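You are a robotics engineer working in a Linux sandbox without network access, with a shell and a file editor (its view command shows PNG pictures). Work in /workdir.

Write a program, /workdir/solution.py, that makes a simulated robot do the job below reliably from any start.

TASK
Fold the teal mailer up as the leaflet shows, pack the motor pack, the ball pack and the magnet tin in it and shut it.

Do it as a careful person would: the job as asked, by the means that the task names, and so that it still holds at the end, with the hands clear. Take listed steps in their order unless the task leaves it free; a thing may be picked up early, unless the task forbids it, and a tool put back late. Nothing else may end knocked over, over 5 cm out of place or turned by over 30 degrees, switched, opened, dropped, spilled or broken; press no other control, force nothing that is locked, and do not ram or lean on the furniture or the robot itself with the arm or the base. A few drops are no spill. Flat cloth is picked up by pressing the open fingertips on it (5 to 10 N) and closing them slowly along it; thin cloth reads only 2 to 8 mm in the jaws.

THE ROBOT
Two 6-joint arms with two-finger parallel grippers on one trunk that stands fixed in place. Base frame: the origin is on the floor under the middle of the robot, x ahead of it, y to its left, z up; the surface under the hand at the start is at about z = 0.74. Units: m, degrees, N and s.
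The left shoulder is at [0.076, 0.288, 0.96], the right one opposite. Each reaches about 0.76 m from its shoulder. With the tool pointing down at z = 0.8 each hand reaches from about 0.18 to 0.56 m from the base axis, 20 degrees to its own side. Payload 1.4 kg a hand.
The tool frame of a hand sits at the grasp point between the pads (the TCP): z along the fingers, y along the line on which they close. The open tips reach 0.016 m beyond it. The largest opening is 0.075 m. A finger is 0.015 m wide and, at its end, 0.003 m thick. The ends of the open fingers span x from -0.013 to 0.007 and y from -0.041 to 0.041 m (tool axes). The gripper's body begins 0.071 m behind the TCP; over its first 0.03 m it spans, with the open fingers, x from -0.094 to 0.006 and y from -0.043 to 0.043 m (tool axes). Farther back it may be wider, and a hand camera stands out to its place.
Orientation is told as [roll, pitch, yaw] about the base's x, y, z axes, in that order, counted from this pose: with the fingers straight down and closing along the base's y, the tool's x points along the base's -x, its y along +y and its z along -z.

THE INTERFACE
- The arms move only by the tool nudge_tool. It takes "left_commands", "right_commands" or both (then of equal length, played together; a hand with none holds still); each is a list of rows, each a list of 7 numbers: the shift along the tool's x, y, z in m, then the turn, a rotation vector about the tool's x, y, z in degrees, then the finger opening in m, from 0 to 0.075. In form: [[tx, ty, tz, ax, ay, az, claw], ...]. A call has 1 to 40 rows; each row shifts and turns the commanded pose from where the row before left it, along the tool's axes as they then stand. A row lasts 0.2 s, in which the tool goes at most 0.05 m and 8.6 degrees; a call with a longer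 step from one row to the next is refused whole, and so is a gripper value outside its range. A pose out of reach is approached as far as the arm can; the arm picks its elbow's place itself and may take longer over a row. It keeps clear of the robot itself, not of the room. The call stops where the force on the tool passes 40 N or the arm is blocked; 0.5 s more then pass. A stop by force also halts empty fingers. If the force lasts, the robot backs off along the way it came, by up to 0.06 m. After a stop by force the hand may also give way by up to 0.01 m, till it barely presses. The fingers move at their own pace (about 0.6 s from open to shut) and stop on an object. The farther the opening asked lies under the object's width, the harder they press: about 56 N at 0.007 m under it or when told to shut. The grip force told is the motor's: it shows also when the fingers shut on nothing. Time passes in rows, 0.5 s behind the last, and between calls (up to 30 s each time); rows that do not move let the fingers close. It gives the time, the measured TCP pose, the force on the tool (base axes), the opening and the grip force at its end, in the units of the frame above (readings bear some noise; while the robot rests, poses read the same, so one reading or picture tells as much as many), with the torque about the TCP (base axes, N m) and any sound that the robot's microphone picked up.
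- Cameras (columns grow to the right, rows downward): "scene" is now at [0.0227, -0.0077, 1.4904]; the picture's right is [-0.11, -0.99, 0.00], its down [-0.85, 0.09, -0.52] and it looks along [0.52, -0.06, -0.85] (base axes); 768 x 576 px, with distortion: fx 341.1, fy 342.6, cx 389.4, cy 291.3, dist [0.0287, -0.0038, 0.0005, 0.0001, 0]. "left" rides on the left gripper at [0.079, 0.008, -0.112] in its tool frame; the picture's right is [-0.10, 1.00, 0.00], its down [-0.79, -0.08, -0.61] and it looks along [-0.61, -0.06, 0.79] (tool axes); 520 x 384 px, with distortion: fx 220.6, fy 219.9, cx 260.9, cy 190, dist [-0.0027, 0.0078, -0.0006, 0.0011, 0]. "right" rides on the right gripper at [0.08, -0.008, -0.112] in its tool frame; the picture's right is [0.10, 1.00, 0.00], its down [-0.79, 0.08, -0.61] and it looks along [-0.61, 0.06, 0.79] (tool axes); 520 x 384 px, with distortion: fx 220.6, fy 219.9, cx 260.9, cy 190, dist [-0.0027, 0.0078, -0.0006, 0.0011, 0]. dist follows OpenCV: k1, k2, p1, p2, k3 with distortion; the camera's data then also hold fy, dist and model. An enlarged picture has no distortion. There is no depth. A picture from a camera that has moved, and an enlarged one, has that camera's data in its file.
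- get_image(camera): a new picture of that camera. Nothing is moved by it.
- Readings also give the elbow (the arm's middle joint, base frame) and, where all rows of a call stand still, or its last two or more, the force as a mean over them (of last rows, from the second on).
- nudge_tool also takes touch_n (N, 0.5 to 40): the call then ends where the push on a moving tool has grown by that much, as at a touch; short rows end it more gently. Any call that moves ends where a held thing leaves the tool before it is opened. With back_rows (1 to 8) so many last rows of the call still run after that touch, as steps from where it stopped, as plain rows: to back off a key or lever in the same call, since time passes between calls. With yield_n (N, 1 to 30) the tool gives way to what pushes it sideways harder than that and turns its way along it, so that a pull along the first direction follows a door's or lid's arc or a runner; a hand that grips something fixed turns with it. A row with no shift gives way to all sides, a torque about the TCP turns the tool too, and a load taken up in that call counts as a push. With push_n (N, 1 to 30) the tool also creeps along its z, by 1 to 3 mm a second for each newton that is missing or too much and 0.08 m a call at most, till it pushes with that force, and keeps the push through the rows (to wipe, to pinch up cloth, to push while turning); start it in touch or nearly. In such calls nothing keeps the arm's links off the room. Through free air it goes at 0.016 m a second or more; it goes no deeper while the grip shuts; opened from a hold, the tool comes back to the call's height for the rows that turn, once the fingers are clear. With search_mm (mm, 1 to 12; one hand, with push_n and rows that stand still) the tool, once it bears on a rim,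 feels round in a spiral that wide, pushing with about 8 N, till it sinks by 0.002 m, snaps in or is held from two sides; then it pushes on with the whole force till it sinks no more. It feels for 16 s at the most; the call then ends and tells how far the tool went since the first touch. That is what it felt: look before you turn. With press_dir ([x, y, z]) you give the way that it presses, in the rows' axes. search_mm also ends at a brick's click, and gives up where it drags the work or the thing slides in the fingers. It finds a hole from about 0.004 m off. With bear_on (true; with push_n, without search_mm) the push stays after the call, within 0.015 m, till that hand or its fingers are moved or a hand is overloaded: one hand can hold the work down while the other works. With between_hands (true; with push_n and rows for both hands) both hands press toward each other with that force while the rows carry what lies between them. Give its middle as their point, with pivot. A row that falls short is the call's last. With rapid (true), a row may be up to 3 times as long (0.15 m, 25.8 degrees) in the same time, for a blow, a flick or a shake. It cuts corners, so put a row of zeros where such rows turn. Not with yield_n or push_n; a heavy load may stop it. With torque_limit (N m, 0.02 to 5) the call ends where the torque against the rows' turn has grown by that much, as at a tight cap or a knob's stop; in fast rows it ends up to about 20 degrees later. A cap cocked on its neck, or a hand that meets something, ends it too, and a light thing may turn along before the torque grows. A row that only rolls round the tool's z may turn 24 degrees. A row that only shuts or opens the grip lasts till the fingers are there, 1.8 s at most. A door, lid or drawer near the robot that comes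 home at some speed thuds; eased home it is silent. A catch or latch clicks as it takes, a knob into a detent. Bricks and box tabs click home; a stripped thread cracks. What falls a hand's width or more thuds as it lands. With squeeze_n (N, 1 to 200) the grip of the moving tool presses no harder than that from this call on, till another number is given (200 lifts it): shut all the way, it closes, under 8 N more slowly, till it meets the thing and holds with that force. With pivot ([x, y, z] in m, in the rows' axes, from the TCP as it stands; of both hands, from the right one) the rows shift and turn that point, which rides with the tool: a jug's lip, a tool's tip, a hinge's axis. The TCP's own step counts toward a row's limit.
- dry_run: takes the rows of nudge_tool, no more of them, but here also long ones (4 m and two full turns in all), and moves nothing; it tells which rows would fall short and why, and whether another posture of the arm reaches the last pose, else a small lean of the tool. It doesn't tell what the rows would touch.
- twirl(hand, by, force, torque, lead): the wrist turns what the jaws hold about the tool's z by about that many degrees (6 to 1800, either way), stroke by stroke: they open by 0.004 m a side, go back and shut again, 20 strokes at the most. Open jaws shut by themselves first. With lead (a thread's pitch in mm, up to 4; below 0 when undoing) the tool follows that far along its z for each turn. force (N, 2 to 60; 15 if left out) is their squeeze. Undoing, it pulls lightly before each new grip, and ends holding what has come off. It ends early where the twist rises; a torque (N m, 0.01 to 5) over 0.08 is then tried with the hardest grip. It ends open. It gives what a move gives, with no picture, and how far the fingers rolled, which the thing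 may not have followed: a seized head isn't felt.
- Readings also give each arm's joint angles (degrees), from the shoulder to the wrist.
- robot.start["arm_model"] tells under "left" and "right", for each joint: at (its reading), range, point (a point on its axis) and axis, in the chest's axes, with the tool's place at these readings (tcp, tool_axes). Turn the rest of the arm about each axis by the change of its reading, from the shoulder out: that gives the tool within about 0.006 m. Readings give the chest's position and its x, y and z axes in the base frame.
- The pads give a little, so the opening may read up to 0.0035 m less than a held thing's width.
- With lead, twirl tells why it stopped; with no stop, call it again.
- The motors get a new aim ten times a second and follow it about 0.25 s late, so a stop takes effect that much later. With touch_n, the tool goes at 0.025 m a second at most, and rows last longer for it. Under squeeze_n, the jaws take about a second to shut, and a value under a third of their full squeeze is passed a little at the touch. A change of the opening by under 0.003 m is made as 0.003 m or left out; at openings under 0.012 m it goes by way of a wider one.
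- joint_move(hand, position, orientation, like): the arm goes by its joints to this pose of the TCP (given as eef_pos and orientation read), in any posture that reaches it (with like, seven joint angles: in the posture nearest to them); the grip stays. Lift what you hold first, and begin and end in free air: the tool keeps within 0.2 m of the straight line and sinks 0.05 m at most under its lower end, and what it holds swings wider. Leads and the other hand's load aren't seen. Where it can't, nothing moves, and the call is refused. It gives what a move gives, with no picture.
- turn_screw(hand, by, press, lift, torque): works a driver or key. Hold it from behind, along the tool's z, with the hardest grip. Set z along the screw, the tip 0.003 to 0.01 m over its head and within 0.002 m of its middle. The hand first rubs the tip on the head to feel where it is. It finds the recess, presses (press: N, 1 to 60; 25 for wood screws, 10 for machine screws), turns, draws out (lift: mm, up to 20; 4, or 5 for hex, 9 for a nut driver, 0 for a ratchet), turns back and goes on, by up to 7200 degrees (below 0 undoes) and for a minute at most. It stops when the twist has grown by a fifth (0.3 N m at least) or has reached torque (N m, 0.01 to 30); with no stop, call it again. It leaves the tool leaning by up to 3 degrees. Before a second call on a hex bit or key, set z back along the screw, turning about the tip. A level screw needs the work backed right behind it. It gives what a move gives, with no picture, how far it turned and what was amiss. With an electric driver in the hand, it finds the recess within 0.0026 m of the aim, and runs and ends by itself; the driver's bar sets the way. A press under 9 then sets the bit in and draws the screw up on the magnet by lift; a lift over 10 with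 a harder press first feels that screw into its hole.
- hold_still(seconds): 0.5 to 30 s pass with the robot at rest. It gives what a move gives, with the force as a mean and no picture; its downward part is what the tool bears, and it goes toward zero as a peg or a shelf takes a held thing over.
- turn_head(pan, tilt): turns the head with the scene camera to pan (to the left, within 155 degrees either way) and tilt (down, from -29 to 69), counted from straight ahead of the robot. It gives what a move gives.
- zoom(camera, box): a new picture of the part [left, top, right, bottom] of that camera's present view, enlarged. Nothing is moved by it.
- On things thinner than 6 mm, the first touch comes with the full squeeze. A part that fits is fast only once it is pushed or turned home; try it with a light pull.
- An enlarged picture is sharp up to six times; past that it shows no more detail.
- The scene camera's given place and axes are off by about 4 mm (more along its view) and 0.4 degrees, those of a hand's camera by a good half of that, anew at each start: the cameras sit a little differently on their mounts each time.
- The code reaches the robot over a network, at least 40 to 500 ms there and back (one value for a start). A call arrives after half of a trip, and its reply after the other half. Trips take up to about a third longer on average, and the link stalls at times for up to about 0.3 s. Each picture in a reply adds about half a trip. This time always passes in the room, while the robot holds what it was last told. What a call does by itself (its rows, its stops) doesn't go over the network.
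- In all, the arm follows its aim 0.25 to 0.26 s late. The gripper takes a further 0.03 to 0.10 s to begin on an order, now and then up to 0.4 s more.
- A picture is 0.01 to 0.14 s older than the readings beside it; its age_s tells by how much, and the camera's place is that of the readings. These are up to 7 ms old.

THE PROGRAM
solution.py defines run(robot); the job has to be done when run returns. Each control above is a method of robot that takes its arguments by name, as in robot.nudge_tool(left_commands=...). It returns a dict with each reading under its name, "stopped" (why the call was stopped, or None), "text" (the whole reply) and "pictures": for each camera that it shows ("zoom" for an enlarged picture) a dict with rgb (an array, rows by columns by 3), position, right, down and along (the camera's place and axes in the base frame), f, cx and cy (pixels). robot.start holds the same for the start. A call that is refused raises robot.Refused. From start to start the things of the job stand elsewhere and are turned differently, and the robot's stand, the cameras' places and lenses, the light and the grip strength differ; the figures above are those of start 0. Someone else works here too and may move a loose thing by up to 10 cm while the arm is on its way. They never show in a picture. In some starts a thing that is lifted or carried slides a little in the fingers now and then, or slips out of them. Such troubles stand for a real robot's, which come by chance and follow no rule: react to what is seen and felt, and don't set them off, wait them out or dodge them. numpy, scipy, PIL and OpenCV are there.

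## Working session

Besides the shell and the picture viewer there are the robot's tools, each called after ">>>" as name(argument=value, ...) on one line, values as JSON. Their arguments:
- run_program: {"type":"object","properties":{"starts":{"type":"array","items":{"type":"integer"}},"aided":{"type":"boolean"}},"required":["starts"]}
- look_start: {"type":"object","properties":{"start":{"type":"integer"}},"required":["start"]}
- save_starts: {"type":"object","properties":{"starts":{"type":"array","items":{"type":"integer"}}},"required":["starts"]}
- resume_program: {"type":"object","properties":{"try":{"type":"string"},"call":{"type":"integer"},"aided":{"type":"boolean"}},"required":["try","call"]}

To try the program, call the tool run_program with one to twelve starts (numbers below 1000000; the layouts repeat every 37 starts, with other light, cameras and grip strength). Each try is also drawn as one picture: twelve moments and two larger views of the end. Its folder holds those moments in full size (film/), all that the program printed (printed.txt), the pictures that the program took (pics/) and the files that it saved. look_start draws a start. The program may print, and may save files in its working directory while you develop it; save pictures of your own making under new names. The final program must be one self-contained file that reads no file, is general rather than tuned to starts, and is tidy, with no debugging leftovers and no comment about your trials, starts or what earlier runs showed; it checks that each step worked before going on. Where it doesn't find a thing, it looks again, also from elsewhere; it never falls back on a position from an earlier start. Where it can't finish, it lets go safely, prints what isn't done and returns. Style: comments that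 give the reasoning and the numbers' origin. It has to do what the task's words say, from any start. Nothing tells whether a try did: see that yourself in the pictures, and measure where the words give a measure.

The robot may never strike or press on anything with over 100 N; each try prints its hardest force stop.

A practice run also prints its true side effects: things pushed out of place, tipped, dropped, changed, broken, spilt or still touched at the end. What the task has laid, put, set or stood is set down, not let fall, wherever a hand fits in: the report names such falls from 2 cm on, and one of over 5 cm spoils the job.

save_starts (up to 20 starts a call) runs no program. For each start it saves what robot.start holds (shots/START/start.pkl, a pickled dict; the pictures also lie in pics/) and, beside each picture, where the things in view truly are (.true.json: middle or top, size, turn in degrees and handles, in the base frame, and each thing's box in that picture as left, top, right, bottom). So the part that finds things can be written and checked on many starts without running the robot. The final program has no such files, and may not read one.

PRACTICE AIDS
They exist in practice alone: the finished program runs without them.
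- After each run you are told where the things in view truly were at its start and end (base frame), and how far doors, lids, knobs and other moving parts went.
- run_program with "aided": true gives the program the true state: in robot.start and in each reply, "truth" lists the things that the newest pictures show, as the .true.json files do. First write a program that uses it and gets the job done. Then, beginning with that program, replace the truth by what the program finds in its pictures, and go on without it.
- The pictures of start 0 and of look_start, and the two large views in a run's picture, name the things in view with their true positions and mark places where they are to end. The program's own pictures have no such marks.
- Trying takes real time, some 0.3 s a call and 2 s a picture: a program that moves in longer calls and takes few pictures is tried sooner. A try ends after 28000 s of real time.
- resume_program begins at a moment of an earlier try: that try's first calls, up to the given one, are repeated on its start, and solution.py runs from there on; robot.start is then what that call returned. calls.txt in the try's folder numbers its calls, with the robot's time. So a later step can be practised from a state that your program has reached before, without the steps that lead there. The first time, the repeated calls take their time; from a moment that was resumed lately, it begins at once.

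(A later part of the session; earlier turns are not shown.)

```bash
cd /workdir && cat src/c_see.py src/d_rig.py
```

```text
class View:
    """A picture with its camera; pose has the picture's right, its down and the line of sight as axes."""

    def __init__(self, picture):
        self.rgb, self.lens = picture['rgb'], picture
        R = Rotation.from_matrix(np.c_[picture['right'], picture['down'], picture['along']]).as_matrix()
        self.told = frame(R, np.array(picture['position']) * 1000 - TABLE * EZ)
        self.pose = self.told

    def pixels(self, points, pose=None):
        pose = self.pose if pose is None else pose
        local = (np.asarray(points, float) - pose[:3, 3]) @ pose[:3, :3]
        depth = np.maximum(local[..., 2], 1.)
        x, y = local[..., 0] / depth, local[..., 1] / depth
        if self.lens.get('dist') is not None:
            k1, k2, p1, p2, _ = self.lens['dist']
            r = np.minimum(x * x + y * y, 4)   # the polynomial holds only inside the picture
            g = 1 + k1 * r + k2 * r * r
            x, y = x * g + 2 * p1 * x * y + p2 * (r + 2 * x * x), y * g + p1 * (r + 2 * y * y) + 2 * p2 * x * y
        return np.stack([x * self.lens['f'] + self.lens['cx'], y * self.lens.get('fy', self.lens['f']) + self.lens['cy']], -1)

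    def inside(self, u, border=3):
        return (u > border).all(-1) & (u < np.array(self.rgb.shape[1::-1]) - 1 - border).all(-1)

    def from_above(self, xs, ys, z):
        """The picture laid out on a level plane: rows go with xs, columns with ys."""
        x, y = np.meshgrid(xs, ys, indexing='ij')
        u = self.pixels(np.stack([x, y, np.full(x.shape, z)], -1)).astype(np.float32)
        return cv2.remap(self.rgb, u[..., 0], u[..., 1], cv2.INTER_LINEAR)


def tealness(rgb):
    """About 70 on the card, near 0 on its dark cut edges and on the robot, below 0 on wood."""
    rgb = rgb.astype(np.float32)
    return (rgb[..., 1] + rgb[..., 2]) / 2 - rgb[..., 0]


def on_table(x, y, yaw):
    """Frame of the box; at yaw 0 its front faces the robot."""
    return frame(turn(EZ * (yaw - 90)), (x, y, 0))


def table_pose(box):
    return np.array([box[0, 3], box[1, 3], np.degrees(np.arctan2(box[0, 0], -box[1, 0]))])


def rim_samples(outline, spacing):
    """Points along a polygon, with its direction and its outward normal there."""
    ahead = np.roll(outline, -1, 0)
    winding = np.sign(np.sum(outline[:, 0] * ahead[:, 1] - outline[:, 1] * ahead[:, 0]))
    rows = []
    for a, b in zip(outline, ahead):
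        count = int(np.linalg.norm(b - a) / spacing)
        d = unit(b - a)
        rows += [[*(a + (b - a) * (i + .5) / count), 0, *d, 0, d[1] * winding, -d[0] * winding, 0] for i in range(count)]
    return np.array(rows).reshape(-1, 3, 3)


def in_panel(name, points):
    """Which points, given in the flat blank's X and Y, lie in that panel."""
    a = PANELS[name][3]
    b = np.roll(a, -1, 0)
    x, y = points[..., :1], points[..., 1:2]
    rise = np.where(b[:, 1] == a[:, 1], 1e-9, b[:, 1] - a[:, 1])
    return (((a[:, 1] > y) != (b[:, 1] > y)) & (x < a[:, 0] + (y - a[:, 1]) * (b[:, 0] - a[:, 0]) / rise)).sum(-1) % 2 == 1


def flat_rim():
    """The flat blank's rim on its top face, and which of those samples belong to the four slots."""
    rim = np.concatenate([rim_samples(panel[3], 4) for panel in PANELS.values()])
    beyond = rim[:, 0] + 4 * rim[:, 2]
    tabs = (np.abs(rim[:, 0, 0]) > 228) & (np.abs(np.abs(rim[:, 0, 1]) - 28.5) < 13)
    rim = rim[~np.any([in_panel(name, beyond) for name in PANELS], 0) & ~tabs]
    slot = np.array([(-2.6, -11.6), (2.6, -11.6), (2.6, 11.6), (-2.6, 11.6)])
    slots = np.concatenate([rim_samples(slot + (x, y), 3) for x in (-91.6, 91.6) for y in (-28.4, 28.4)])
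    samples = np.r_[rim, slots * [[1], [1], [-1]]]
    samples[:, 0, 2] = CARD
    return samples, np.arange(len(samples)) >= len(rim)


FLAT_RIM, IS_SLOT = flat_rim()
ARM_LENGTH = 150.   # in a camera's pose, a turn is weighed as the shift it makes this far away


def find_blank(view):
    """The flat blank's frame by matching its shape at every turn, and the share of it that is seen as teal."""
    cell = 5.
    xs, ys = np.arange(-100, 1050, cell), np.arange(-700, 700, cell)
    teal = (tealness(view.from_above(xs, ys, CARD)) > 25).astype(np.float32)
    best = (-np.inf,)
    for yaw in range(-180, 180, 3):
        shape = np.zeros((131, 131), np.uint8)
        for _, _, _, outline in PANELS.values():
            corners = place(on_table(0, 0, yaw), np.c_[outline, 0 * outline[:, 0]])[:, 1::-1] / cell + 65
            cv2.fillPoly(shape, [np.int32(corners * 16)], 1, shift=4)
        border = cv2.dilate(shape, np.ones((7, 7), np.uint8)) - shape
        _, score, _, (j, i) = cv2.minMaxLoc(cv2.matchTemplate(teal, shape.astype(np.float32) - border, cv2.TM_CCORR))
        best = max(best, (score / shape.sum(), xs[i + 65], ys[j + 65], yaw))
    return on_table(*best[1:]), best[0]


def edge_offsets(image, u, normal, reach, level, blocked):
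    """How far from each pixel u, along its normal, the image falls most steeply, and whether it clearly does."""
    steps = np.arange(-reach - 1.5, reach + 1.6, .5)
    at = (u[:, None] + normal[:, None] * steps[:, None]).transpose(2, 0, 1)[::-1]
    values = map_coordinates(image, at, order=1, mode='nearest')
    fall = (values[:, :-4] - values[:, 4:]) * (map_coordinates(blocked, at[..., 2:-2], order=0, cval=1) == 0)
    steps = steps[2:-2]
    j = np.clip(np.argmax(fall * (1 - .3 * np.abs(steps) / reach), 1), 1, len(steps) - 2)
    before, peak, after = (fall[np.arange(len(j)), j + k] for k in (-1, 0, 1))
    offset = steps[j] + .5 * np.clip((before - after) / np.minimum(2 * (before - 2 * peak + after), -1e-6), -1, 1)
    return offset, (peak > .25 * level) & (before > 0) & (after > 0)


def nudged(pose, x):
    return frame(turn(np.degrees(x[3:] / ARM_LENGTH)) @ pose[:3, :3], pose[:3, 3] + x[:3])


def sight_blank(view, pose, reaches):
    """The camera's pose over the flat blank, refined from a guess by the blank's edges. Gives it with the square
    root of its information matrix, or None where too few edges fit."""
    teal = cv2.GaussianBlur(tealness(view.rgb), (0, 0), .7)
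    if (teal > 25).mean() < .02:
        return None
    level = np.median(teal[teal > 25])
    teal = np.clip(teal, 0, level)
    black = ((view.rgb.max(-1) < 95) & (teal < 12)).astype(np.uint8)   # the grippers; cut edges are too thin to count
    blocked = cv2.dilate(cv2.morphologyEx(black, cv2.MORPH_OPEN, np.ones((9, 9), np.uint8)), np.ones((9, 9), np.uint8))
    for reach in reaches:
        seen = view.inside(view.pixels(FLAT_RIM[:, 0], pose)) & ((FLAT_RIM[:, 0] - pose[:3, 3]) @ pose[:3, 2] > 20)
        points, along, outward = FLAT_RIM[seen & ~(IS_SLOT & (reach > 5))].transpose(1, 0, 2)
        if len(points) < 60:
            return None
        u = view.pixels(points, pose)
        normal = (view.pixels(points + .1 * along, pose) - u)[:, ::-1] * [1, -1]
        normal *= np.sign(np.sum(normal * (view.pixels(points + .1 * outward, pose) - u), 1))[:, None]
        normal /= np.linalg.norm(normal, axis=1)[:, None] + 1e-12
        offset, clear = edge_offsets(teal, u, normal, reach, level, blocked)
        J = np.stack([np.sum((view.pixels(points, nudged(pose, .01 * e)) - u) * normal, 1) / .01 for e in np.eye(6)], 1)
        weight = clear * 1.
        for _ in range(6):
            information = J.T @ (J * weight[:, None]) + np.eye(6) * (2 if reach > 5 else .01)
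            x = np.linalg.solve(information, J.T @ (weight * offset))
            weight = clear / (1 + ((offset - J @ x) / (reach / 4 + .1)) ** 2) ** 2
        pose = nudged(pose, x)
    if np.sum(weight > .25) < max(50, .4 * len(points)):
        return None
    # However sharp the fit, the arms follow their model only to about a third of a millimetre.
    spread = .6 * np.linalg.inv(information) + np.diag([.3] * 3 + [.25] * 3) ** 2
    return pose, np.linalg.cholesky(np.linalg.inv(spread)).T


class Trouble(Exception):
    """The job cannot go on."""


class Way:
    """A frame for the fingertips to reach, the opening there (mm), the force they are to exert (N), the mm per row."""

    def __init__(self, T, gap=0., force=(0, 0, 0), pace=35.):
        self.T, self.gap, self.force, self.pace = T, gap, np.array(force, float), pace

    def seen_from(self, box, mirror=False):
        T, force = (mirrored(self.T), self.force * [-1, 1, 1]) if mirror else (self.T, self.force)
        return Way(box @ T, self.gap, box[:3, :3] @ force, self.pace)


class Rig:
    """Moves the arms in true table coordinates, and keeps track of what the robot was told."""
    STIFFNESS = np.array([4.5, 6., 4.5, .27, .27, .2])   # N m per degree between a joint's aim and its place
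    FLEX = .1                                            # mm per N that the links bend, unseen by the motors
    SEEDS = np.array([[20, 40, 80, 40, 90, 0], [20, 40, 80, 40, 90, 80], [20, 40, 80, 40, 90, -80], [0, 20, 130, -40, 70, 0.]])

    def __init__(self, robot):
        self.robot, self.reply = robot, robot.start
        self.arms = {hand: Arm(robot.start, hand) for hand in HANDS}
        self.mount = {hand: inv(self.arms[hand].read(self.reply)) @ View(robot.start['pictures'][hand]).told for hand in HANDS}
        self.sent, self.posture, self.goal = {}, {}, {}
        for hand in HANDS:
            self.adopt(hand, self.opening(hand))

    def joints(self, hand):
        """The joint angles now; the pose reading is finer than the rounded angles."""
        arm = self.arms[hand]
        return arm.solve(arm.read(self.reply), arm.joints(self.reply), margin=-2)[0]

    def where(self, hand):
        return self.arms[hand].tip(self.joints(hand), self.arms[hand].error)

    def opening(self, hand):
        return self.reply[hand + '_opening'] * 1000

    def load(self, hand):
        return np.array(self.reply[hand + '_wrist_force'])

    def adopt(self, hand, gap):
        """After a stop the robot aims at where the hand is."""
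        self.sent[hand], self.posture[hand] = self.arms[hand].read(self.reply), self.joints(hand)
        self.goal[hand] = Way(self.where(hand), gap)

    def reach(self, hand, T):
        """Joint angles that bring the fingertips to T, or None."""
        arm = self.arms[hand]
        for seed in [self.posture[hand], *self.SEEDS]:
            q, miss = arm.solve(T, seed, arm.error)
            if miss < .5:
                return q
        return None

    def track(self, hand, ways):
        """Commanded frames and openings, row by row: the tips go straight while the wrist turns joint by joint."""
        arm, out = self.arms[hand], []
        for way in ways:
            last, q0, q1 = self.goal[hand], self.posture[hand], self.reach(hand, way.T)
            if q1 is None:
                raise Trouble(f'the {hand} hand cannot reach {way.T[:3, 3].round()}')
            p0, p1 = arm.tip(q0, arm.error)[:3, 3], way.T[:3, 3]
            count = int(max(np.linalg.norm(p1 - p0) / way.pace, np.abs(q1 - q0).max() / 8, apart(last.T, way.T)[1] / 7.5) - 1e-3) + 1
            for t in np.arange(1, count + 1) / count:
                q, force = q0 + (q1 - q0) * t, last.force + (way.force - last.force) * t
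                T = frame(arm.tip(q, arm.error)[:3, :3], p0 + (p1 - p0) * t + self.FLEX * force)
                q = arm.solve(T, q, arm.error)[0]
                torque = np.degrees(arm.jacobian(q)[1][:3].T @ force) / 1000
                out.append((arm.tip(q + torque / self.STIFFNESS), way.gap))
            self.goal[hand], self.posture[hand] = way, q1
        return out

    def move(self, plans, **options):
        """Plays lists of ways, one for each hand that is to move. False where the robot stopped on the way."""
        before = {hand: self.goal[hand].gap for hand in plans}
        tracks = {hand: self.track(hand, ways) for hand, ways in plans.items()}
        rows = {hand: [] for hand in tracks}
        for i in range(max(map(len, tracks.values()))):
            steps = {hand: (self.sent[hand], *track[min(i, len(track) - 1)]) for hand, track in tracks.items()}
            whole = np.array([row(A, B, gap) for A, B, gap in steps.values()])
            parts = int(max(np.linalg.norm(whole[:, :3], axis=1).max() / .047, np.linalg.norm(whole[:, 3:6], axis=1).max() / 8.4)) + 1
            for hand, (A, B, gap) in steps.items():
                rows[hand] += [row(between(A, B, k / parts), between(A, B, (k + 1) / parts), gap) for k in range(parts)]
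                self.sent[hand] = B
        for i in range(0, len(next(iter(rows.values()))), 40):
            self.reply = self.robot.nudge_tool(**{hand + '_commands': r[i:i + 40] for hand, r in rows.items()}, **options)
            if self.reply['stopped'] or 'out of reach' in self.reply['text']:
                for hand in rows:
                    self.adopt(hand, min(before[hand], self.goal[hand].gap))
                return False
        return True

    def jump(self, hand, T):
        """Lets the robot find its own way to T through free air; this also pins down its commanded pose anew."""
        q = self.reach(hand, T)
        told = self.arms[hand].tip(q)
        self.reply = self.robot.joint_move(
            hand=hand, position=((told[:3, 3] - TIP * told[:3, 2] + TABLE * EZ) / 1000).tolist(),
            orientation=Rotation.from_matrix(told[:3, :3] @ DOWN).as_euler('xyz', degrees=True).tolist())
        self.sent[hand], self.posture[hand], self.goal[hand] = told, q, Way(T, self.goal[hand].gap)

    def rest(self, seconds=.5):
        self.reply = self.robot.hold_still(seconds=seconds)
```

```bash
cd /workdir && cat src/e_cal.py src/f_job.py dev/dev.py dev/x1.py
```

```text
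SIDE = {'left': -1, 'right': 1}
PARKED = frame(stance(10, 0, 300), (380, -70, 210))   # right hand, in the frame of BENCH: clear of the scene camera's view
BENCH = on_table(370, 0, 0)

# Stances and tip places of the right hand, in the frame of BENCH, that between them move every joint widely.
SURVEY = [((60, 350, 310), (180, 70, 80)), ((0, 0, 50), (130, 80, 80)), ((0, 0, 60), (120, -40, 70)),
          ((70, 300, 350), (80, 90, 100)), ((60, 270, 300), (190, 0, 110)), ((70, 310, 210), (20, 30, 130)),
          ((50, 30, 230), (110, 30, 90))]

# Spreads of the unknowns, from what the robot's description says of its errors (mm and degrees).
ARM_SPREAD = [2.] * 6 + [4, 4, 3, .7, .7, .7] + [2.5] * 3 + [.35] * 3
SCENE_SPREAD = [4, 4, 7, .5, .5, .5]


class Eyes:
    """The cameras, and the calibration that ties them and the arms to the table."""

    def __init__(self, rig):
        self.rig, self.robot = rig, rig.robot
        self.scene = View(self.robot.start['pictures']['scene'])
        self.scene_error = np.zeros(6)
        self.sightings, self.blanks = [], []

    def camera_pose(self, camera, told, q, x):
        """Where a camera truly is for these errors x of its own."""
        if camera == 'scene':
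            return told @ twist(x)
        return self.rig.arms[camera].tip(q, x) @ self.rig.mount[camera] @ twist(x[12:])

    def errors(self, camera):
        return self.scene_error if camera == 'scene' else self.rig.arms[camera].error

    def placed(self, view, camera):
        view.camera, view.q = camera, None
        if camera != 'scene':
            view.q = self.rig.arms[camera].solve(view.told @ inv(self.rig.mount[camera]), self.rig.joints(camera), margin=-2)[0]
        view.pose = self.camera_pose(camera, view.told, view.q, self.errors(camera))
        return view

    def whole(self, camera):
        return self.placed(View(self.robot.get_image(camera=camera)['pictures'][camera]), camera)

    def close_up(self, points):
        """The part of the scene camera's view that holds these points, enlarged."""
        u = self.placed(self.scene, 'scene').pixels(points)
        size = np.array(self.scene.rgb.shape[1::-1])
        half = size * np.clip((np.ptp(u, axis=0) / size).max() / 2 + .015, 1 / 12, .5)
        middle = np.clip((u.min(0) + u.max(0)) / 2, half, size - half)
        box = np.r_[middle - half, middle + half].round().astype(int).tolist()
        return self.placed(View(self.robot.zoom(camera='scene', box=box)['pictures']['zoom']), 'scene')

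    def note(self, view, reaches):
        """Adds a view of the blank, as it lies now, to the calibration."""
        found = sight_blank(view, inv(on_table(*self.blanks[-1])) @ view.pose, reaches)
        if found is not None:
            self.sightings.append((view, len(self.blanks) - 1, *found))
        return found is not None

    def adjust(self):
        """Fits the errors of both arms and of the scene camera, and the blank's places, to all sightings."""
        part = {'left': slice(0, 18), 'right': slice(18, 36), 'scene': slice(36, 42)}
        x = np.r_[self.errors('left'), self.errors('right'), self.scene_error, np.ravel(self.blanks)]
        prior = 1 / np.r_[ARM_SPREAD, ARM_SPREAD, SCENE_SPREAD, np.full(len(x) - 42, np.inf)] ** 2

        def misfit(sighting, x):
            view, k, pose, root = sighting
            model = inv(on_table(*x[42 + 3 * k:45 + 3 * k])) @ self.camera_pose(view.camera, view.told, view.q, x[part[view.camera]])
            return root @ np.r_[model[:3, 3] - pose[:3, 3], np.radians(rotvec(model[:3, :3] @ pose[:3, :3].T)) * ARM_LENGTH]

        for turn_no in range(6):
            H, g, sizes = np.diag(prior), -prior * x, []
            for sighting in self.sightings:
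                used = np.r_[np.arange(42)[part[sighting[0].camera]], 42 + 3 * sighting[1] + np.arange(3)]
                r, J = misfit(sighting, x), np.zeros((6, len(x)))
                for i in used:
                    J[:, i] = (misfit(sighting, x + .01 * np.eye(len(x))[i]) - r) / .01
                sizes.append(np.linalg.norm(r))
                weight = 1 / (1 + (sizes[-1] / 6) ** 2) if turn_no > 1 else 1.   # a wrong sighting must not spoil the rest
                H, g = H + weight * J.T @ J, g - weight * J.T @ r
            x = x + np.linalg.solve(H, g)
        self.scene_error, self.blanks = x[part['scene']], list(x[42:].reshape(-1, 3))
        for hand in HANDS:
            self.rig.arms[hand].error = x[part[hand]]
        return np.array(sizes)


def at(R, point, tip=(0, 0, 0)):
    """Frame with axes R that brings this place of the fingertip (tool axes) to the point."""
    return frame(R, np.asarray(point, float) - R @ np.asarray(tip, float))


class Job:
    def __init__(self, robot):
        self.rig = Rig(robot)
        self.eyes = Eyes(self.rig)
        self.box = None
        self.folds = {name: 0. for name in PANELS if name != 'bottom'}

    def go(self, left=None, right=None, base=None, **options):
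        """Moves the hands along ways in the box's frame. Ways are written for the right hand; the left one's are mirrored."""
        base = self.box if base is None else base
        plans = {hand: [way.seen_from(base, hand == 'left') for way in ways]
                 for hand, ways in (('left', left), ('right', right)) if ways}
        return self.rig.move(plans, **options)

    def tip(self, hand):
        """Where that hand is in the box's frame, mirrored for the left one."""
        T = inv(self.box) @ self.rig.where(hand)
        return mirrored(T) if hand == 'left' else T

    def blank_points(self):
        return place(self.box, FLAT_RIM[:, 0])

    def park(self, gap=0.):
        self.go(left=[Way(PARKED, gap)], right=[Way(PARKED, gap)], base=BENCH)

    def find_flat(self):
        """Finds the flat blank wherever it lies."""
        self.box, score = find_blank(self.eyes.whole('scene'))
        self.eyes.blanks.append(table_pose(self.box))
        if score < .6 or not self.eyes.note(self.eyes.close_up(self.blank_points()), (20, 14, 8, 5, 3, 2, 2)):
            self.eyes.blanks.pop()
            return False
        self.eyes.adjust()
        self.box = on_table(*self.eyes.blanks[-1])
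        return True

    def calibrate(self):
        for hand in HANDS:
            self.rig.jump(hand, Way(PARKED).seen_from(BENCH, hand == 'left').T)
        if not self.find_flat():
            raise Trouble('the blank is not to be seen')
        for angles, point in SURVEY:
            ways = [Way(frame(stance(*angles), point), 75)]
            self.go(left=ways, right=ways, base=BENCH)
            self.rig.rest()
            for hand in HANDS:
                self.eyes.note(self.eyes.whole(hand), (30, 30, 20, 20, 12, 8, 5, 3, 2, 2))
        self.park()
        sizes = self.eyes.adjust()
        self.box = on_table(*self.eyes.blanks[-1])
        return sizes

    def drag(self, target):
        """Slides the flat blank to the target under two fingertips that press on its side flaps."""
        start, end = table_pose(self.box), table_pose(target)
        count = int(max(np.linalg.norm((end - start)[:2]) / 12, abs(end - start)[2] / 3)) + 2
        boxes = [on_table(*pose) for pose in np.linspace(start, end, count)]
        plans = {}
        for hand in HANDS:
            R = Way(frame(stance(22, 345, 330))).seen_from(BENCH, hand == 'left').T[:3, :3]
            spots = [place(box, (SIDE[hand] * 135, 0, CARD)) for box in boxes]
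            down = -9 * EZ
            ways = [Way(at(R, spots[0] + 90 * EZ)), Way(at(R, spots[0] + 10 * EZ)), Way(at(R, spots[0], (6, 0, 0)), force=down, pace=5)]
            ways += [Way(at(R, b, (6, 0, 0)), force=down + 4 * unit(b - a + 1e-9)) for a, b in zip(spots, spots[1:])]
            ways += [Way(at(R, spots[-1], (6, 0, 0)), force=down), Way(at(R, spots[-1] + 8 * EZ), pace=4), Way(at(R, spots[-1] + 90 * EZ))]
            plans[hand] = ways
        self.rig.move({hand: ways[:1] for hand, ways in plans.items()})
        self.rig.move({hand: ways[1:3] for hand, ways in plans.items()})
        self.rig.move({hand: ways[3:] for hand, ways in plans.items()})
        self.park()


# ---------------------------------------------------------------- development harness
import pickle,zlib,base64,traceback,time
np.set_printoptions(precision=1,suppress=True,linewidth=220)
SHORT={'front':'F','back':'B','lid':'LID','tuck':'TK'}
for _s in ('left','right'):
    for _n,_k in (('front ear','FE'),('back ear','BE'),('wing','W'),('outer','O'),('top','T'),('inner','I')): SHORT[f'{_s} {_n}']=_s[0].upper()+_k
def _nm(n): return n[12:].replace('wall top','top').replace(' wall','').replace('lid wing','wing').replace(' flap','')
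class Spy:
    def __init__(s,robot): s._r=robot; s.start=robot.start; s.n=0; s.ang={}; s.tb=None; s.items={}; s.fresh=set(); s.eat(robot.start)
    def eat(s,r):
        for t in r.get('truth',[]):
            if t['name']=='teal mailer': s.tb=(np.array(t['centre'])*1000,t['yaw']+90,t['tilt']); s.fresh.add('box')
            elif 'now' in t: s.ang[_nm(t['name'])]=t['now']; s.fresh.add(_nm(t['name']))
            elif 'centre' in t: s.items[t['name']]=t
    def __getattr__(s,k):
        f=getattr(s._r,k)
        if not callable(f): return f
        def g(*a,**kw):
            s.n+=1; r=f(*a,**kw)
            if k in('zoom','get_image'): s.eat(r)
            extra=[l for l in r['text'].split('\n') if not l.startswith(('time_s','left_','right_','chest','head')) and l.strip() and 'joints allow' not in l]
            if k not in('zoom','get_image') and extra: print('   !!',s.n,' '.join(extra)[:200])
            return r
        return g
class Dev(Job):
    def say(s,tag,hands=HANDS):
        t='%-9s #%d'%(tag,s.rig.robot.n)
        for h in hands:
            T=s.tip(h); G=inv(s.box)@s.rig.goal[h].T; F=s.box[:3,:3].T@s.rig.load(h)
            if h=='left': G=mirrored(G); F=F*[-1,1,1]
            t+=' | %s %s e%s F%s'%(h[0],T[:3,3],T[:3,3]-G[:3,3],F.round())
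            if s.rig.goal[h].gap>0 or s.rig.opening(h)>1: t+=' g%.1f'%s.rig.opening(h)
        print(t)
    def truebox(s):
        c,yaw,tilt=s.rig.robot.tb; return s.warp@on_table(c[0],c[1],yaw)
    def anchor(s):
        c,yaw,tilt=s.rig.robot.tb; s.warp=s.box@inv(on_table(c[0],c[1],yaw))
    def peek(s,tag='',ctr=(0,30,40),half=240,adopt=False,cam=None):
        spy=s.rig.robot; spy.fresh=set()
        v=s.eyes.whole(cam) if cam else s.eyes.close_up(place(s.box,np.array(ctr)+half*np.array([[-1,0,0],[1,0,0]])))
        d=table_pose(inv(s.box)@s.truebox()@on_table(0,0,180).T[:4,:4]*1) if 0 else None
        D=inv(s.box)@s.truebox()
        print('  ~%s'%tag,('box d=%s tilt %s'%(np.r_[D[:2,3],np.degrees(np.arctan2(D[1,0],D[0,0]))],spy.tb[2]) if 'box' in spy.fresh else ''),' '.join('%s %.0f'%(SHORT[n],spy.ang[n]) for n in SHORT if n in spy.fresh and abs(spy.ang[n])>=.5))
        s.folds.update(spy.ang)
        if adopt: s.box=s.truebox()
        return v
    def save(s,name):
        spy=s.rig.robot; st=dict(rig={k:v for k,v in s.rig.__dict__.items() if k not in('robot','reply')},reply={k:v for k,v in s.rig.reply.items() if k!='pictures'},
            job={k:v for k,v in s.__dict__.items() if k not in('rig','eyes')},scene={**s.eyes.scene.lens,'rgb':None},err=s.eyes.scene_error,spy=(spy.n,spy.ang,spy.tb,spy.items))
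        st['rig']['arms']={h:a.__dict__ for h,a in s.rig.arms.items()}; st['rig']['goal']={h:g.__dict__ for h,g in s.rig.goal.items()}
        open(name+'.state','wb').write(base64.b64encode(zlib.compress(pickle.dumps(st)))); print('SAVED',name,'at call',spy.n)
    @classmethod
    def load(c,spy,blob):
        st=pickle.loads(zlib.decompress(base64.b64decode(blob))); s=c.__new__(c); s.__dict__.update(st['job'])
        def mk(k,d): o=k.__new__(k); o.__dict__.update(d); return o
        s.rig=mk(Rig,st['rig']); s.rig.robot=spy; s.rig.reply=st['reply']
        s.rig.arms={h:mk(Arm,d) for h,d in s.rig.arms.items()}; s.rig.goal={h:mk(Way,d) for h,d in s.rig.goal.items()}
        s.eyes=mk(Eyes,dict(rig=s.rig,robot=spy,scene=View({**st['scene'],'rgb':np.zeros((576,768,3),np.uint8)}),scene_error=st['err'],sightings=[],blanks=[]))
        spy.n,spy.ang,spy.tb,spy.items=st['spy']; return s
def run(robot):
    spy=Spy(robot)
    try: main(Dev.load(spy,STATE) if STATE else Dev(spy))
    except Exception: print(traceback.format_exc()[-900:])
def main(s):
    print(s.calibrate()); s.anchor(); print('blank',table_pose(s.box),'true',s.rig.robot.tb)
    for h in HANDS: print(h,s.rig.arms[h].error)
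    print(s.eyes.scene_error)
    target=on_table(360 if s.box[0,3]<370 else 385,0,0)
    for i in range(2):
        s.drag(target); print(s.find_flat(),table_pose(s.box)); s.peek()
        if apart(s.box,target)[0]<8 and apart(s.box,target)[1]<2: break
    s.save('flat')
    for h in HANDS:
        for ang,p in (((0,0,270),(60,0,3)),((35,0,0),(45,-80,3)),((35,270,270),(130,0,3)),((30,340,330),(120,90,3))):
            R=stance(*ang); c=(6,0,0); p=np.array(p)
            s.go(**{h:[Way(at(R,p+60*EZ,c)),Way(at(R,p+6*EZ,c))]}); s.say('above',[h])
            s.go(**{h:[Way(at(R,p,c),force=(0,0,-5),pace=3)]}); s.rig.rest(); s.say('5N %.1f'%place(s.tip(h),c)[2],[h])
            s.go(**{h:[Way(at(R,p,c),force=(0,0,-20),pace=3)]}); s.rig.rest(); s.say('20N %.1f'%place(s.tip(h),c)[2],[h])
            s.go(**{h:[Way(at(R,p+6*EZ,c),pace=3),Way(at(R,p+60*EZ,c))]})
        s.park()
    s.peek()
```

```bash
cd /workdir && cat dev/design.py dev/mont.py; ls runs | tail -5; ls runs/021_start4; cat shots/4/pics/*scene.true.json | head -c 3000
```

```text
import pickle,sys,os
for f in ('a_geo','b_card'): exec(open(f'/workdir/src/{f}.py').read())
np.set_printoptions(precision=1,suppress=True,linewidth=200)
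_st=pickle.load(open('/workdir/shots/16/start.pkl','rb')); ARMS={h:Arm(_st,h) for h in HANDS}
def boxT(x,y=0,yaw=0): return frame(turn(EZ*(yaw-90)),[x,y,0])
def _finger():
    P=[]
    for z in np.r_[0:12:2.,12:90:4.]:
        xm=np.interp(z,[0,56,66,90],[-5,-58,-94,-94]); th=np.interp(z,[0,26,71,90],[1.9,6.5,24,24])
        for x in np.linspace(xm,6,max(3,int((6-xm)/5))):
            P+=[(x,0,-z),(x,th,-z)]
    return np.array(P)
FING=_finger()
def _boxpts(lo,hi,d=8):
    g=np.stack(np.meshgrid(*[np.linspace(a,b,max(2,int((b-a)/d)+1)) for a,b in zip(lo,hi)]),-1).reshape(-1,3)
    return g[((g==lo)|(g==hi)).any(1)]
def _cyl(a,b,r,n=14):
    a,b=np.array(a,float),np.array(b,float); u=unit(b-a); v=unit(np.cross(u,[.3,.5,.81])); w=np.cross(u,v)
    return np.array([p+r*(cosd(t)*v+sind(t)*w) for p in np.linspace(a,b,max(2,int(np.linalg.norm(b-a)/10))) for t in np.arange(n)*360/n])
BODY=np.r_[_boxpts([-94,-43,-104],[6,43,-87]),_cyl([-44,0,-104],[-44,0,-156],30),_cyl([-44,0,-156],[-44,0,-215],38),_boxpts([70,-22,-153],[100,22,-120]),_cyl([0,0,-100],[80,0,-135],10,6)]
def handpts(gap):
    return np.r_[FING+[0,gap/2,0],(FING+[0,gap/2,0])*[1,-1,1],BODY]
SDF={}
for n,(_,_,_,o) in PANELS.items():
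    m=np.ones((700,700),np.uint8); cv2.fillPoly(m,[np.int32(np.round((o+[350,300])*16))],0,shift=4); SDF[n]=cv2.distanceTransform(m,cv2.DIST_L2,5)
def cardclear(P,folds,skip=()):
    best=(999,'',None)
    for n,F in panel_frames(folds).items():
        if n in skip: continue
        L=place(inv(F),P); d=SDF[n][np.clip(np.round(L[:,1]+300),0,699).astype(int),np.clip(np.round(L[:,0]+350),0,699).astype(int)]
        d=np.hypot(d,np.maximum(np.abs(L[:,2]-1.5)-1.5,0)); i=d.argmin()
        if d[i]<best[0]: best=(d[i],n,i)
    return best
RAD=np.array([45,45,40,35,30,10,15,3.]); NAMES=['up','fore','w1','w2','motor','body','cam','fing']
def skel(h,q,gap=0):
    a=ARMS[h]; L=a.links(q); P=np.einsum('nij,nj->ni',L[:,:3,:3],a.points)+L[:,:3,3]; T=L[-1]@a.tool
    seg=lambda A,B,n=7:np.linspace(A,B,n); t=lambda *p:place(T,p); j5=t(-44,0,-183); g=gap/2
    S=[seg(P[1],P[2]),seg(P[2],P[3],12),seg(P[3],j5),seg(j5,P[4],3),seg(t(-44,0,-160),t(-44,0,-105)),np.r_[seg(t(-84,-33,-95),t(-4,-33,-95)),seg(t(-84,33,-95),t(-4,33,-95))],seg(t(0,0,-100),t(85,0,-137)),
       np.r_[tuple(seg(t(0,s*g,0),t(x,s*(g+20),-68)) for s in (-1,1) for x in (-3,-85))]]
    return np.concatenate(S),np.concatenate([np.full(len(s),i) for i,s in enumerate(S)])
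def bodyclear(S,k):
    def bx(lo,hi): return np.linalg.norm(np.maximum(np.maximum(np.array(lo)-S,S-hi),0),axis=1)
    d=np.minimum(bx([-100,-135,-700],[158,135,105]),bx([-100,-130,100],[122,130,450]))-RAD[k]; d[k==0]=99
    return d.min(),NAMES[k[d.argmin()]]
Q0=np.array([20,40,80,40,90,0.])
def ik(h,T,q0=None):
    best=None
    for q in ([q0] if q0 is not None else [])+[Q0,Q0+[0,0,0,0,0,80],Q0-[0,0,0,0,0,80],np.array([0,20,120,-30,90,0.])]:
        r=ARMS[h].solve(T,q,margin=0)
        if best is None or r[1]<best[1]: best=r
        if r[1]<.1: break
    return best
def check(B,folds,hands,near=14,q0={}):
    """hands: {hand:(T box frame,gap[,skip])} -> margins"""
    out={};S={}
    for h,v in hands.items():
        T,gap=v[:2]; q,e=ik(h,B@T,q0.get(h)); lim=ARMS[h].limits.copy(); lim[2,0]=14; lim[4]=[15,165]
        m=np.minimum(q-lim[:,0],lim[:,1]-q); out[h[0]+' joint']=(m.min()-e,'J%d %s'%(m.argmin()+1,q.round().astype(int)),q)
        L=handpts(gap); far=-L[:,2]>near; P=place(T,L[far])
        d,n,i=cardclear(P,folds,v[2] if len(v)>2 else ()); out[h[0]+' card']=(d,n+' '+str(L[far][i].round().astype(int)))
        out[h[0]+' table']=(P[:,2].min(),'')
        S[h]=skel(h,q,gap); out[h[0]+' body']=bodyclear(*S[h])
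    if len(S)==2:
        (A,a),(C,c)=S['left'],S['right']; D=np.linalg.norm(A[:,None]-C,axis=2)-RAD[a][:,None]-RAD[c]; i,j=np.unravel_index(D.argmin(),D.shape)
        out['arms']=(D.min()-20,NAMES[a[i]]+'-'+NAMES[c[j]])
    return out
def show(tag,o): print(tag,' | '.join('%s %.0f %s'%(k,v[0],v[1]) for k,v in o.items() if v[0]<25 or 'joint' in k))
def draw(folds,hands,az=-60,el=25,size=420,span=520,ctr=(0,20,80),items=()):
    f=-np.array([cosd(el)*cosd(az),cosd(el)*sind(az),sind(el)]); r=unit(np.cross(f,EZ)); V=np.c_[r,np.cross(f,r),f]
    im=np.full((size,size,3),235,np.uint8); Z=np.full((size,size),1e9); to=lambda P:(np.asarray(P)-ctr)@V*[size/span,size/span,1]+[size/2,size/2,0]
    yy,xx=np.mgrid[:size,:size]
    def poly(P,col):
        u=to(P); n=np.cross(u-u.mean(0),np.roll(u,-1,0)-u.mean(0)).sum(0)
        if abs(n[2])<1e-6: return
        m=np.zeros((size,size),np.uint8); cv2.fillPoly(m,[np.int32(u[:,:2]*16)],1,shift=4); cv2.polylines(m,[np.int32(u[:,:2]*16)],True,2,1,shift=4)
        z=np.clip(u[0,2]-(n[0]*(xx-u[0,0])+n[1]*(yy-u[0,1]))/n[2],u[:,2].min(),u[:,2].max()); k=(m>0)&(z<Z); Z[k]=z[k]
        N=unit(np.cross(P-P.mean(0),np.roll(P,-1,0)-P.mean(0)).sum(0)); im[k]=np.array(col)*(.6+.4*abs(N@unit([.3,-.5,.8]))); im[k&(m==2)]=np.array(col)*.35
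    for n,F in panel_frames(folds).items(): o=PANELS[n][3]; poly(place(F,np.c_[o,np.full(len(o),1.5)]),(170,160,40))
    from scipy.spatial import ConvexHull
    for h,v in hands.items():
        T,g=v[0],v[1]/2
        fg=np.array([(x,y,-z) for z,xm,th in ((0,-5,1.9),(26,-29,6.5),(66,-60,22),(87,-60,24)) for x in (xm,6) for y in (g,g+th)])
        for pts in (fg,fg*[1,-1,1],_boxpts([-94,-43,-104],[6,43,-87],200),_cyl([-44,0,-104],[-44,0,-215],32,6)[[*range(6),*range(-6,0)]],_boxpts([70,-22,-153],[100,22,-120],200)):
            P=place(T,pts)
            for s in ConvexHull(P).simplices: poly(P[s],(90,90,230) if h=='right' else (90,200,230))
    return im
def sheet(ims,cols,name='/tmp/m.png'):
    ims=list(ims); ims+=[ims[0]*0]*(-len(ims)%cols); cv2.imwrite(name,np.vstack([np.hstack(ims[i:i+cols]) for i in range(0,len(ims),cols)]))
def search(f,x0,sig,n=400,seed=0):
    rng=np.random.default_rng(seed); x=np.array(x0,float); b=f(x); sig=np.array(sig,float)
    for i in range(n):
        y=x+sig*rng.normal(size=len(x))*(rng.random(len(x))<.6)*(1.05-i/n)**1.5; v=f(y)
        if v>b: x,b=y,v
    return x,b
def worst(o,cap=30): return -np.log(sum(np.exp(-min(v[0],cap)/2) for v in o.values()))*2
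import sys
from PIL import Image, ImageDraw
def mont(files,cols,w,out='/tmp/m.png'):
    ims=[Image.open(f).convert('RGB') for f in files]
    h=int(w*ims[0].height/ims[0].width); rows=(len(ims)+cols-1)//cols
    W=Image.new('RGB',(w*cols,h*rows))
    for i,im in enumerate(ims):
        im=im.resize((w,h),Image.LANCZOS); ImageDraw.Draw(im).text((3,3),files[i].split('/')[-1],fill=(255,255,0))
        W.paste(im,((i%cols)*w,(i//cols)*h))
    W.save(out)
if __name__=='__main__': mont(sys.argv[3:],int(sys.argv[1]),int(sys.argv[2]))
018_start19
019_start16
019_start4
020_start16
021_start4
calls.txt
film
film.png
flat.state
pics
printed.txt
solution.py
{"time_s": 0.0, "things": [{"name": "teal mailer", "centre": [0.412, -0.024, 0.741], "size": [0.196, 0.108, 0.003], "yaw": -104.0, "tilt": 0, "foot_top_z": [0.74, 0.743], "box": [343, 284, 415, 324]}, {"name": "motor pack", "centre": [0.461, 0.246, 0.749], "size": [0.062, 0.034, 0.018], "yaw": 147.0, "tilt": 0, "foot_top_z": [0.74, 0.758], "box": [275, 286, 288, 308]}, {"name": "teal mailer inside", "top": [0.416, -0.025, 0.743], "size": [0.152, 0.081], "yaw": -104.0}, {"name": "ball pack", "centre": [0.581, 0.216, 0.748], "size": [0.07, 0.03, 0.017], "yaw": -151.0, "tilt": 0, "foot_top_z": [0.74, 0.757], "box": [289, 253, 296, 258]}, {"name": "magnet tin", "centre": [0.507, -0.452, 0.748], "size": [0.042, 0.042, 0.017], "yaw": -129.0, "tilt": 0, "foot_top_z": [0.74, 0.757], "box": [505, 255, 520, 268]}, {"name": "teal mailer right front ear", "centre": [0.302, -0.119, 0.741], "handles": [[0.302, -0.138, 0.741]], "moves": "turns", "axis": [-0.97, 0.24, 0.0], "pivot": [0.306, -0.095, 0.741], "now": -0.0, "shut_open": [90.0, 0.0], "box": [408, 324, 428, 345]}, {"name": "teal mailer right outer wall", "centre": [0.381, -0.15, 0.741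], "moves": "turns", "axis": [-0.97, 0.24, 0.0], "pivot": [0.389, -0.119, 0.741], "now": -0.0, "shut_open": [90.0, 0.0], "box": [412, 291, 436, 327]}, {"name": "teal mailer right wall top", "centre": [0.373, -0.184, 0.741], "moves": "turns", "axis": [-0.97, 0.24, 0.0], "pivot": [0.374, -0.181, 0.741], "now": 0.0, "shut_open": [90.0, 0.0], "box": [434, 294, 438, 326]}, {"name": "teal mailer right inner wall", "centre": [0.365, -0.217, 0.741], "handles": [[0.359, -0.24, 0.741]], "moves": "turns", "axis": [-0.97, 0.24, 0.0], "pivot": [0.372, -0.187, 0.741], "now": 0.0, "shut_open": [90.0, 0.0], "box": [436, 294, 460, 327]}, {"name": "teal mailer left front ear", "centre": [0.359, 0.111, 0.741], "handles": [[0.367, 0.128, 0.741]], "moves": "turns", "axis": [0.97, -0.24, 0.0], "pivot": [0.351, 0.089, 0.741], "now": -0.0, "shut_open": [90.0, 0.0], "box": [323, 314, 344, 335]}, {"name": "teal mailer front wall", "centre": [0.33, -0.004, 0.741], "moves": "turns", "axis": [0.24, 0.97, 0.0], "pivot": [0.36, -0.011, 0.741], "now": 0.0, "shut_open": [90.0, 0.0], "box": [339, 315, 411, 345]}, {"name": "teal mailer right back ear", "centre": [0.466, -0.159, 0.741], "handles": [[0.458, -0.176, 0.741]], "moves": "turns", "axis": [-0.97, 0.24, 0.0], "pivot": [0.473, -0.137, 0.741], "now": 0.0, "shut_open": [90.0, 0.0], "box": [416, 274, 431, 291]}, {"name": "teal mailer left outer wall", "centre": [0.443, 0.102, 0.741], "moves": "turns", "axis": [0.97, -0.24, 0.0], "pivot": [0.436, 0.072, 0.741], "now": -0.0, "shut_open": [90.0, 0.0], "box": [322, 282, 349, 316]}, {"name": "teal mailer back wall", "centre": [0.495, -0.044, 0.741], "moves": "turns", "axis": [-0.24, -0.97, 0.0], "pivot": [0.465, -0.037, 0.741], "now": -0.0, "shut_open": [90.0, 0.0], "box": [359, 267, 414, 291]}, {"name": "teal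 mailer left wall top", "centre": [0.452, 0.136, 
```

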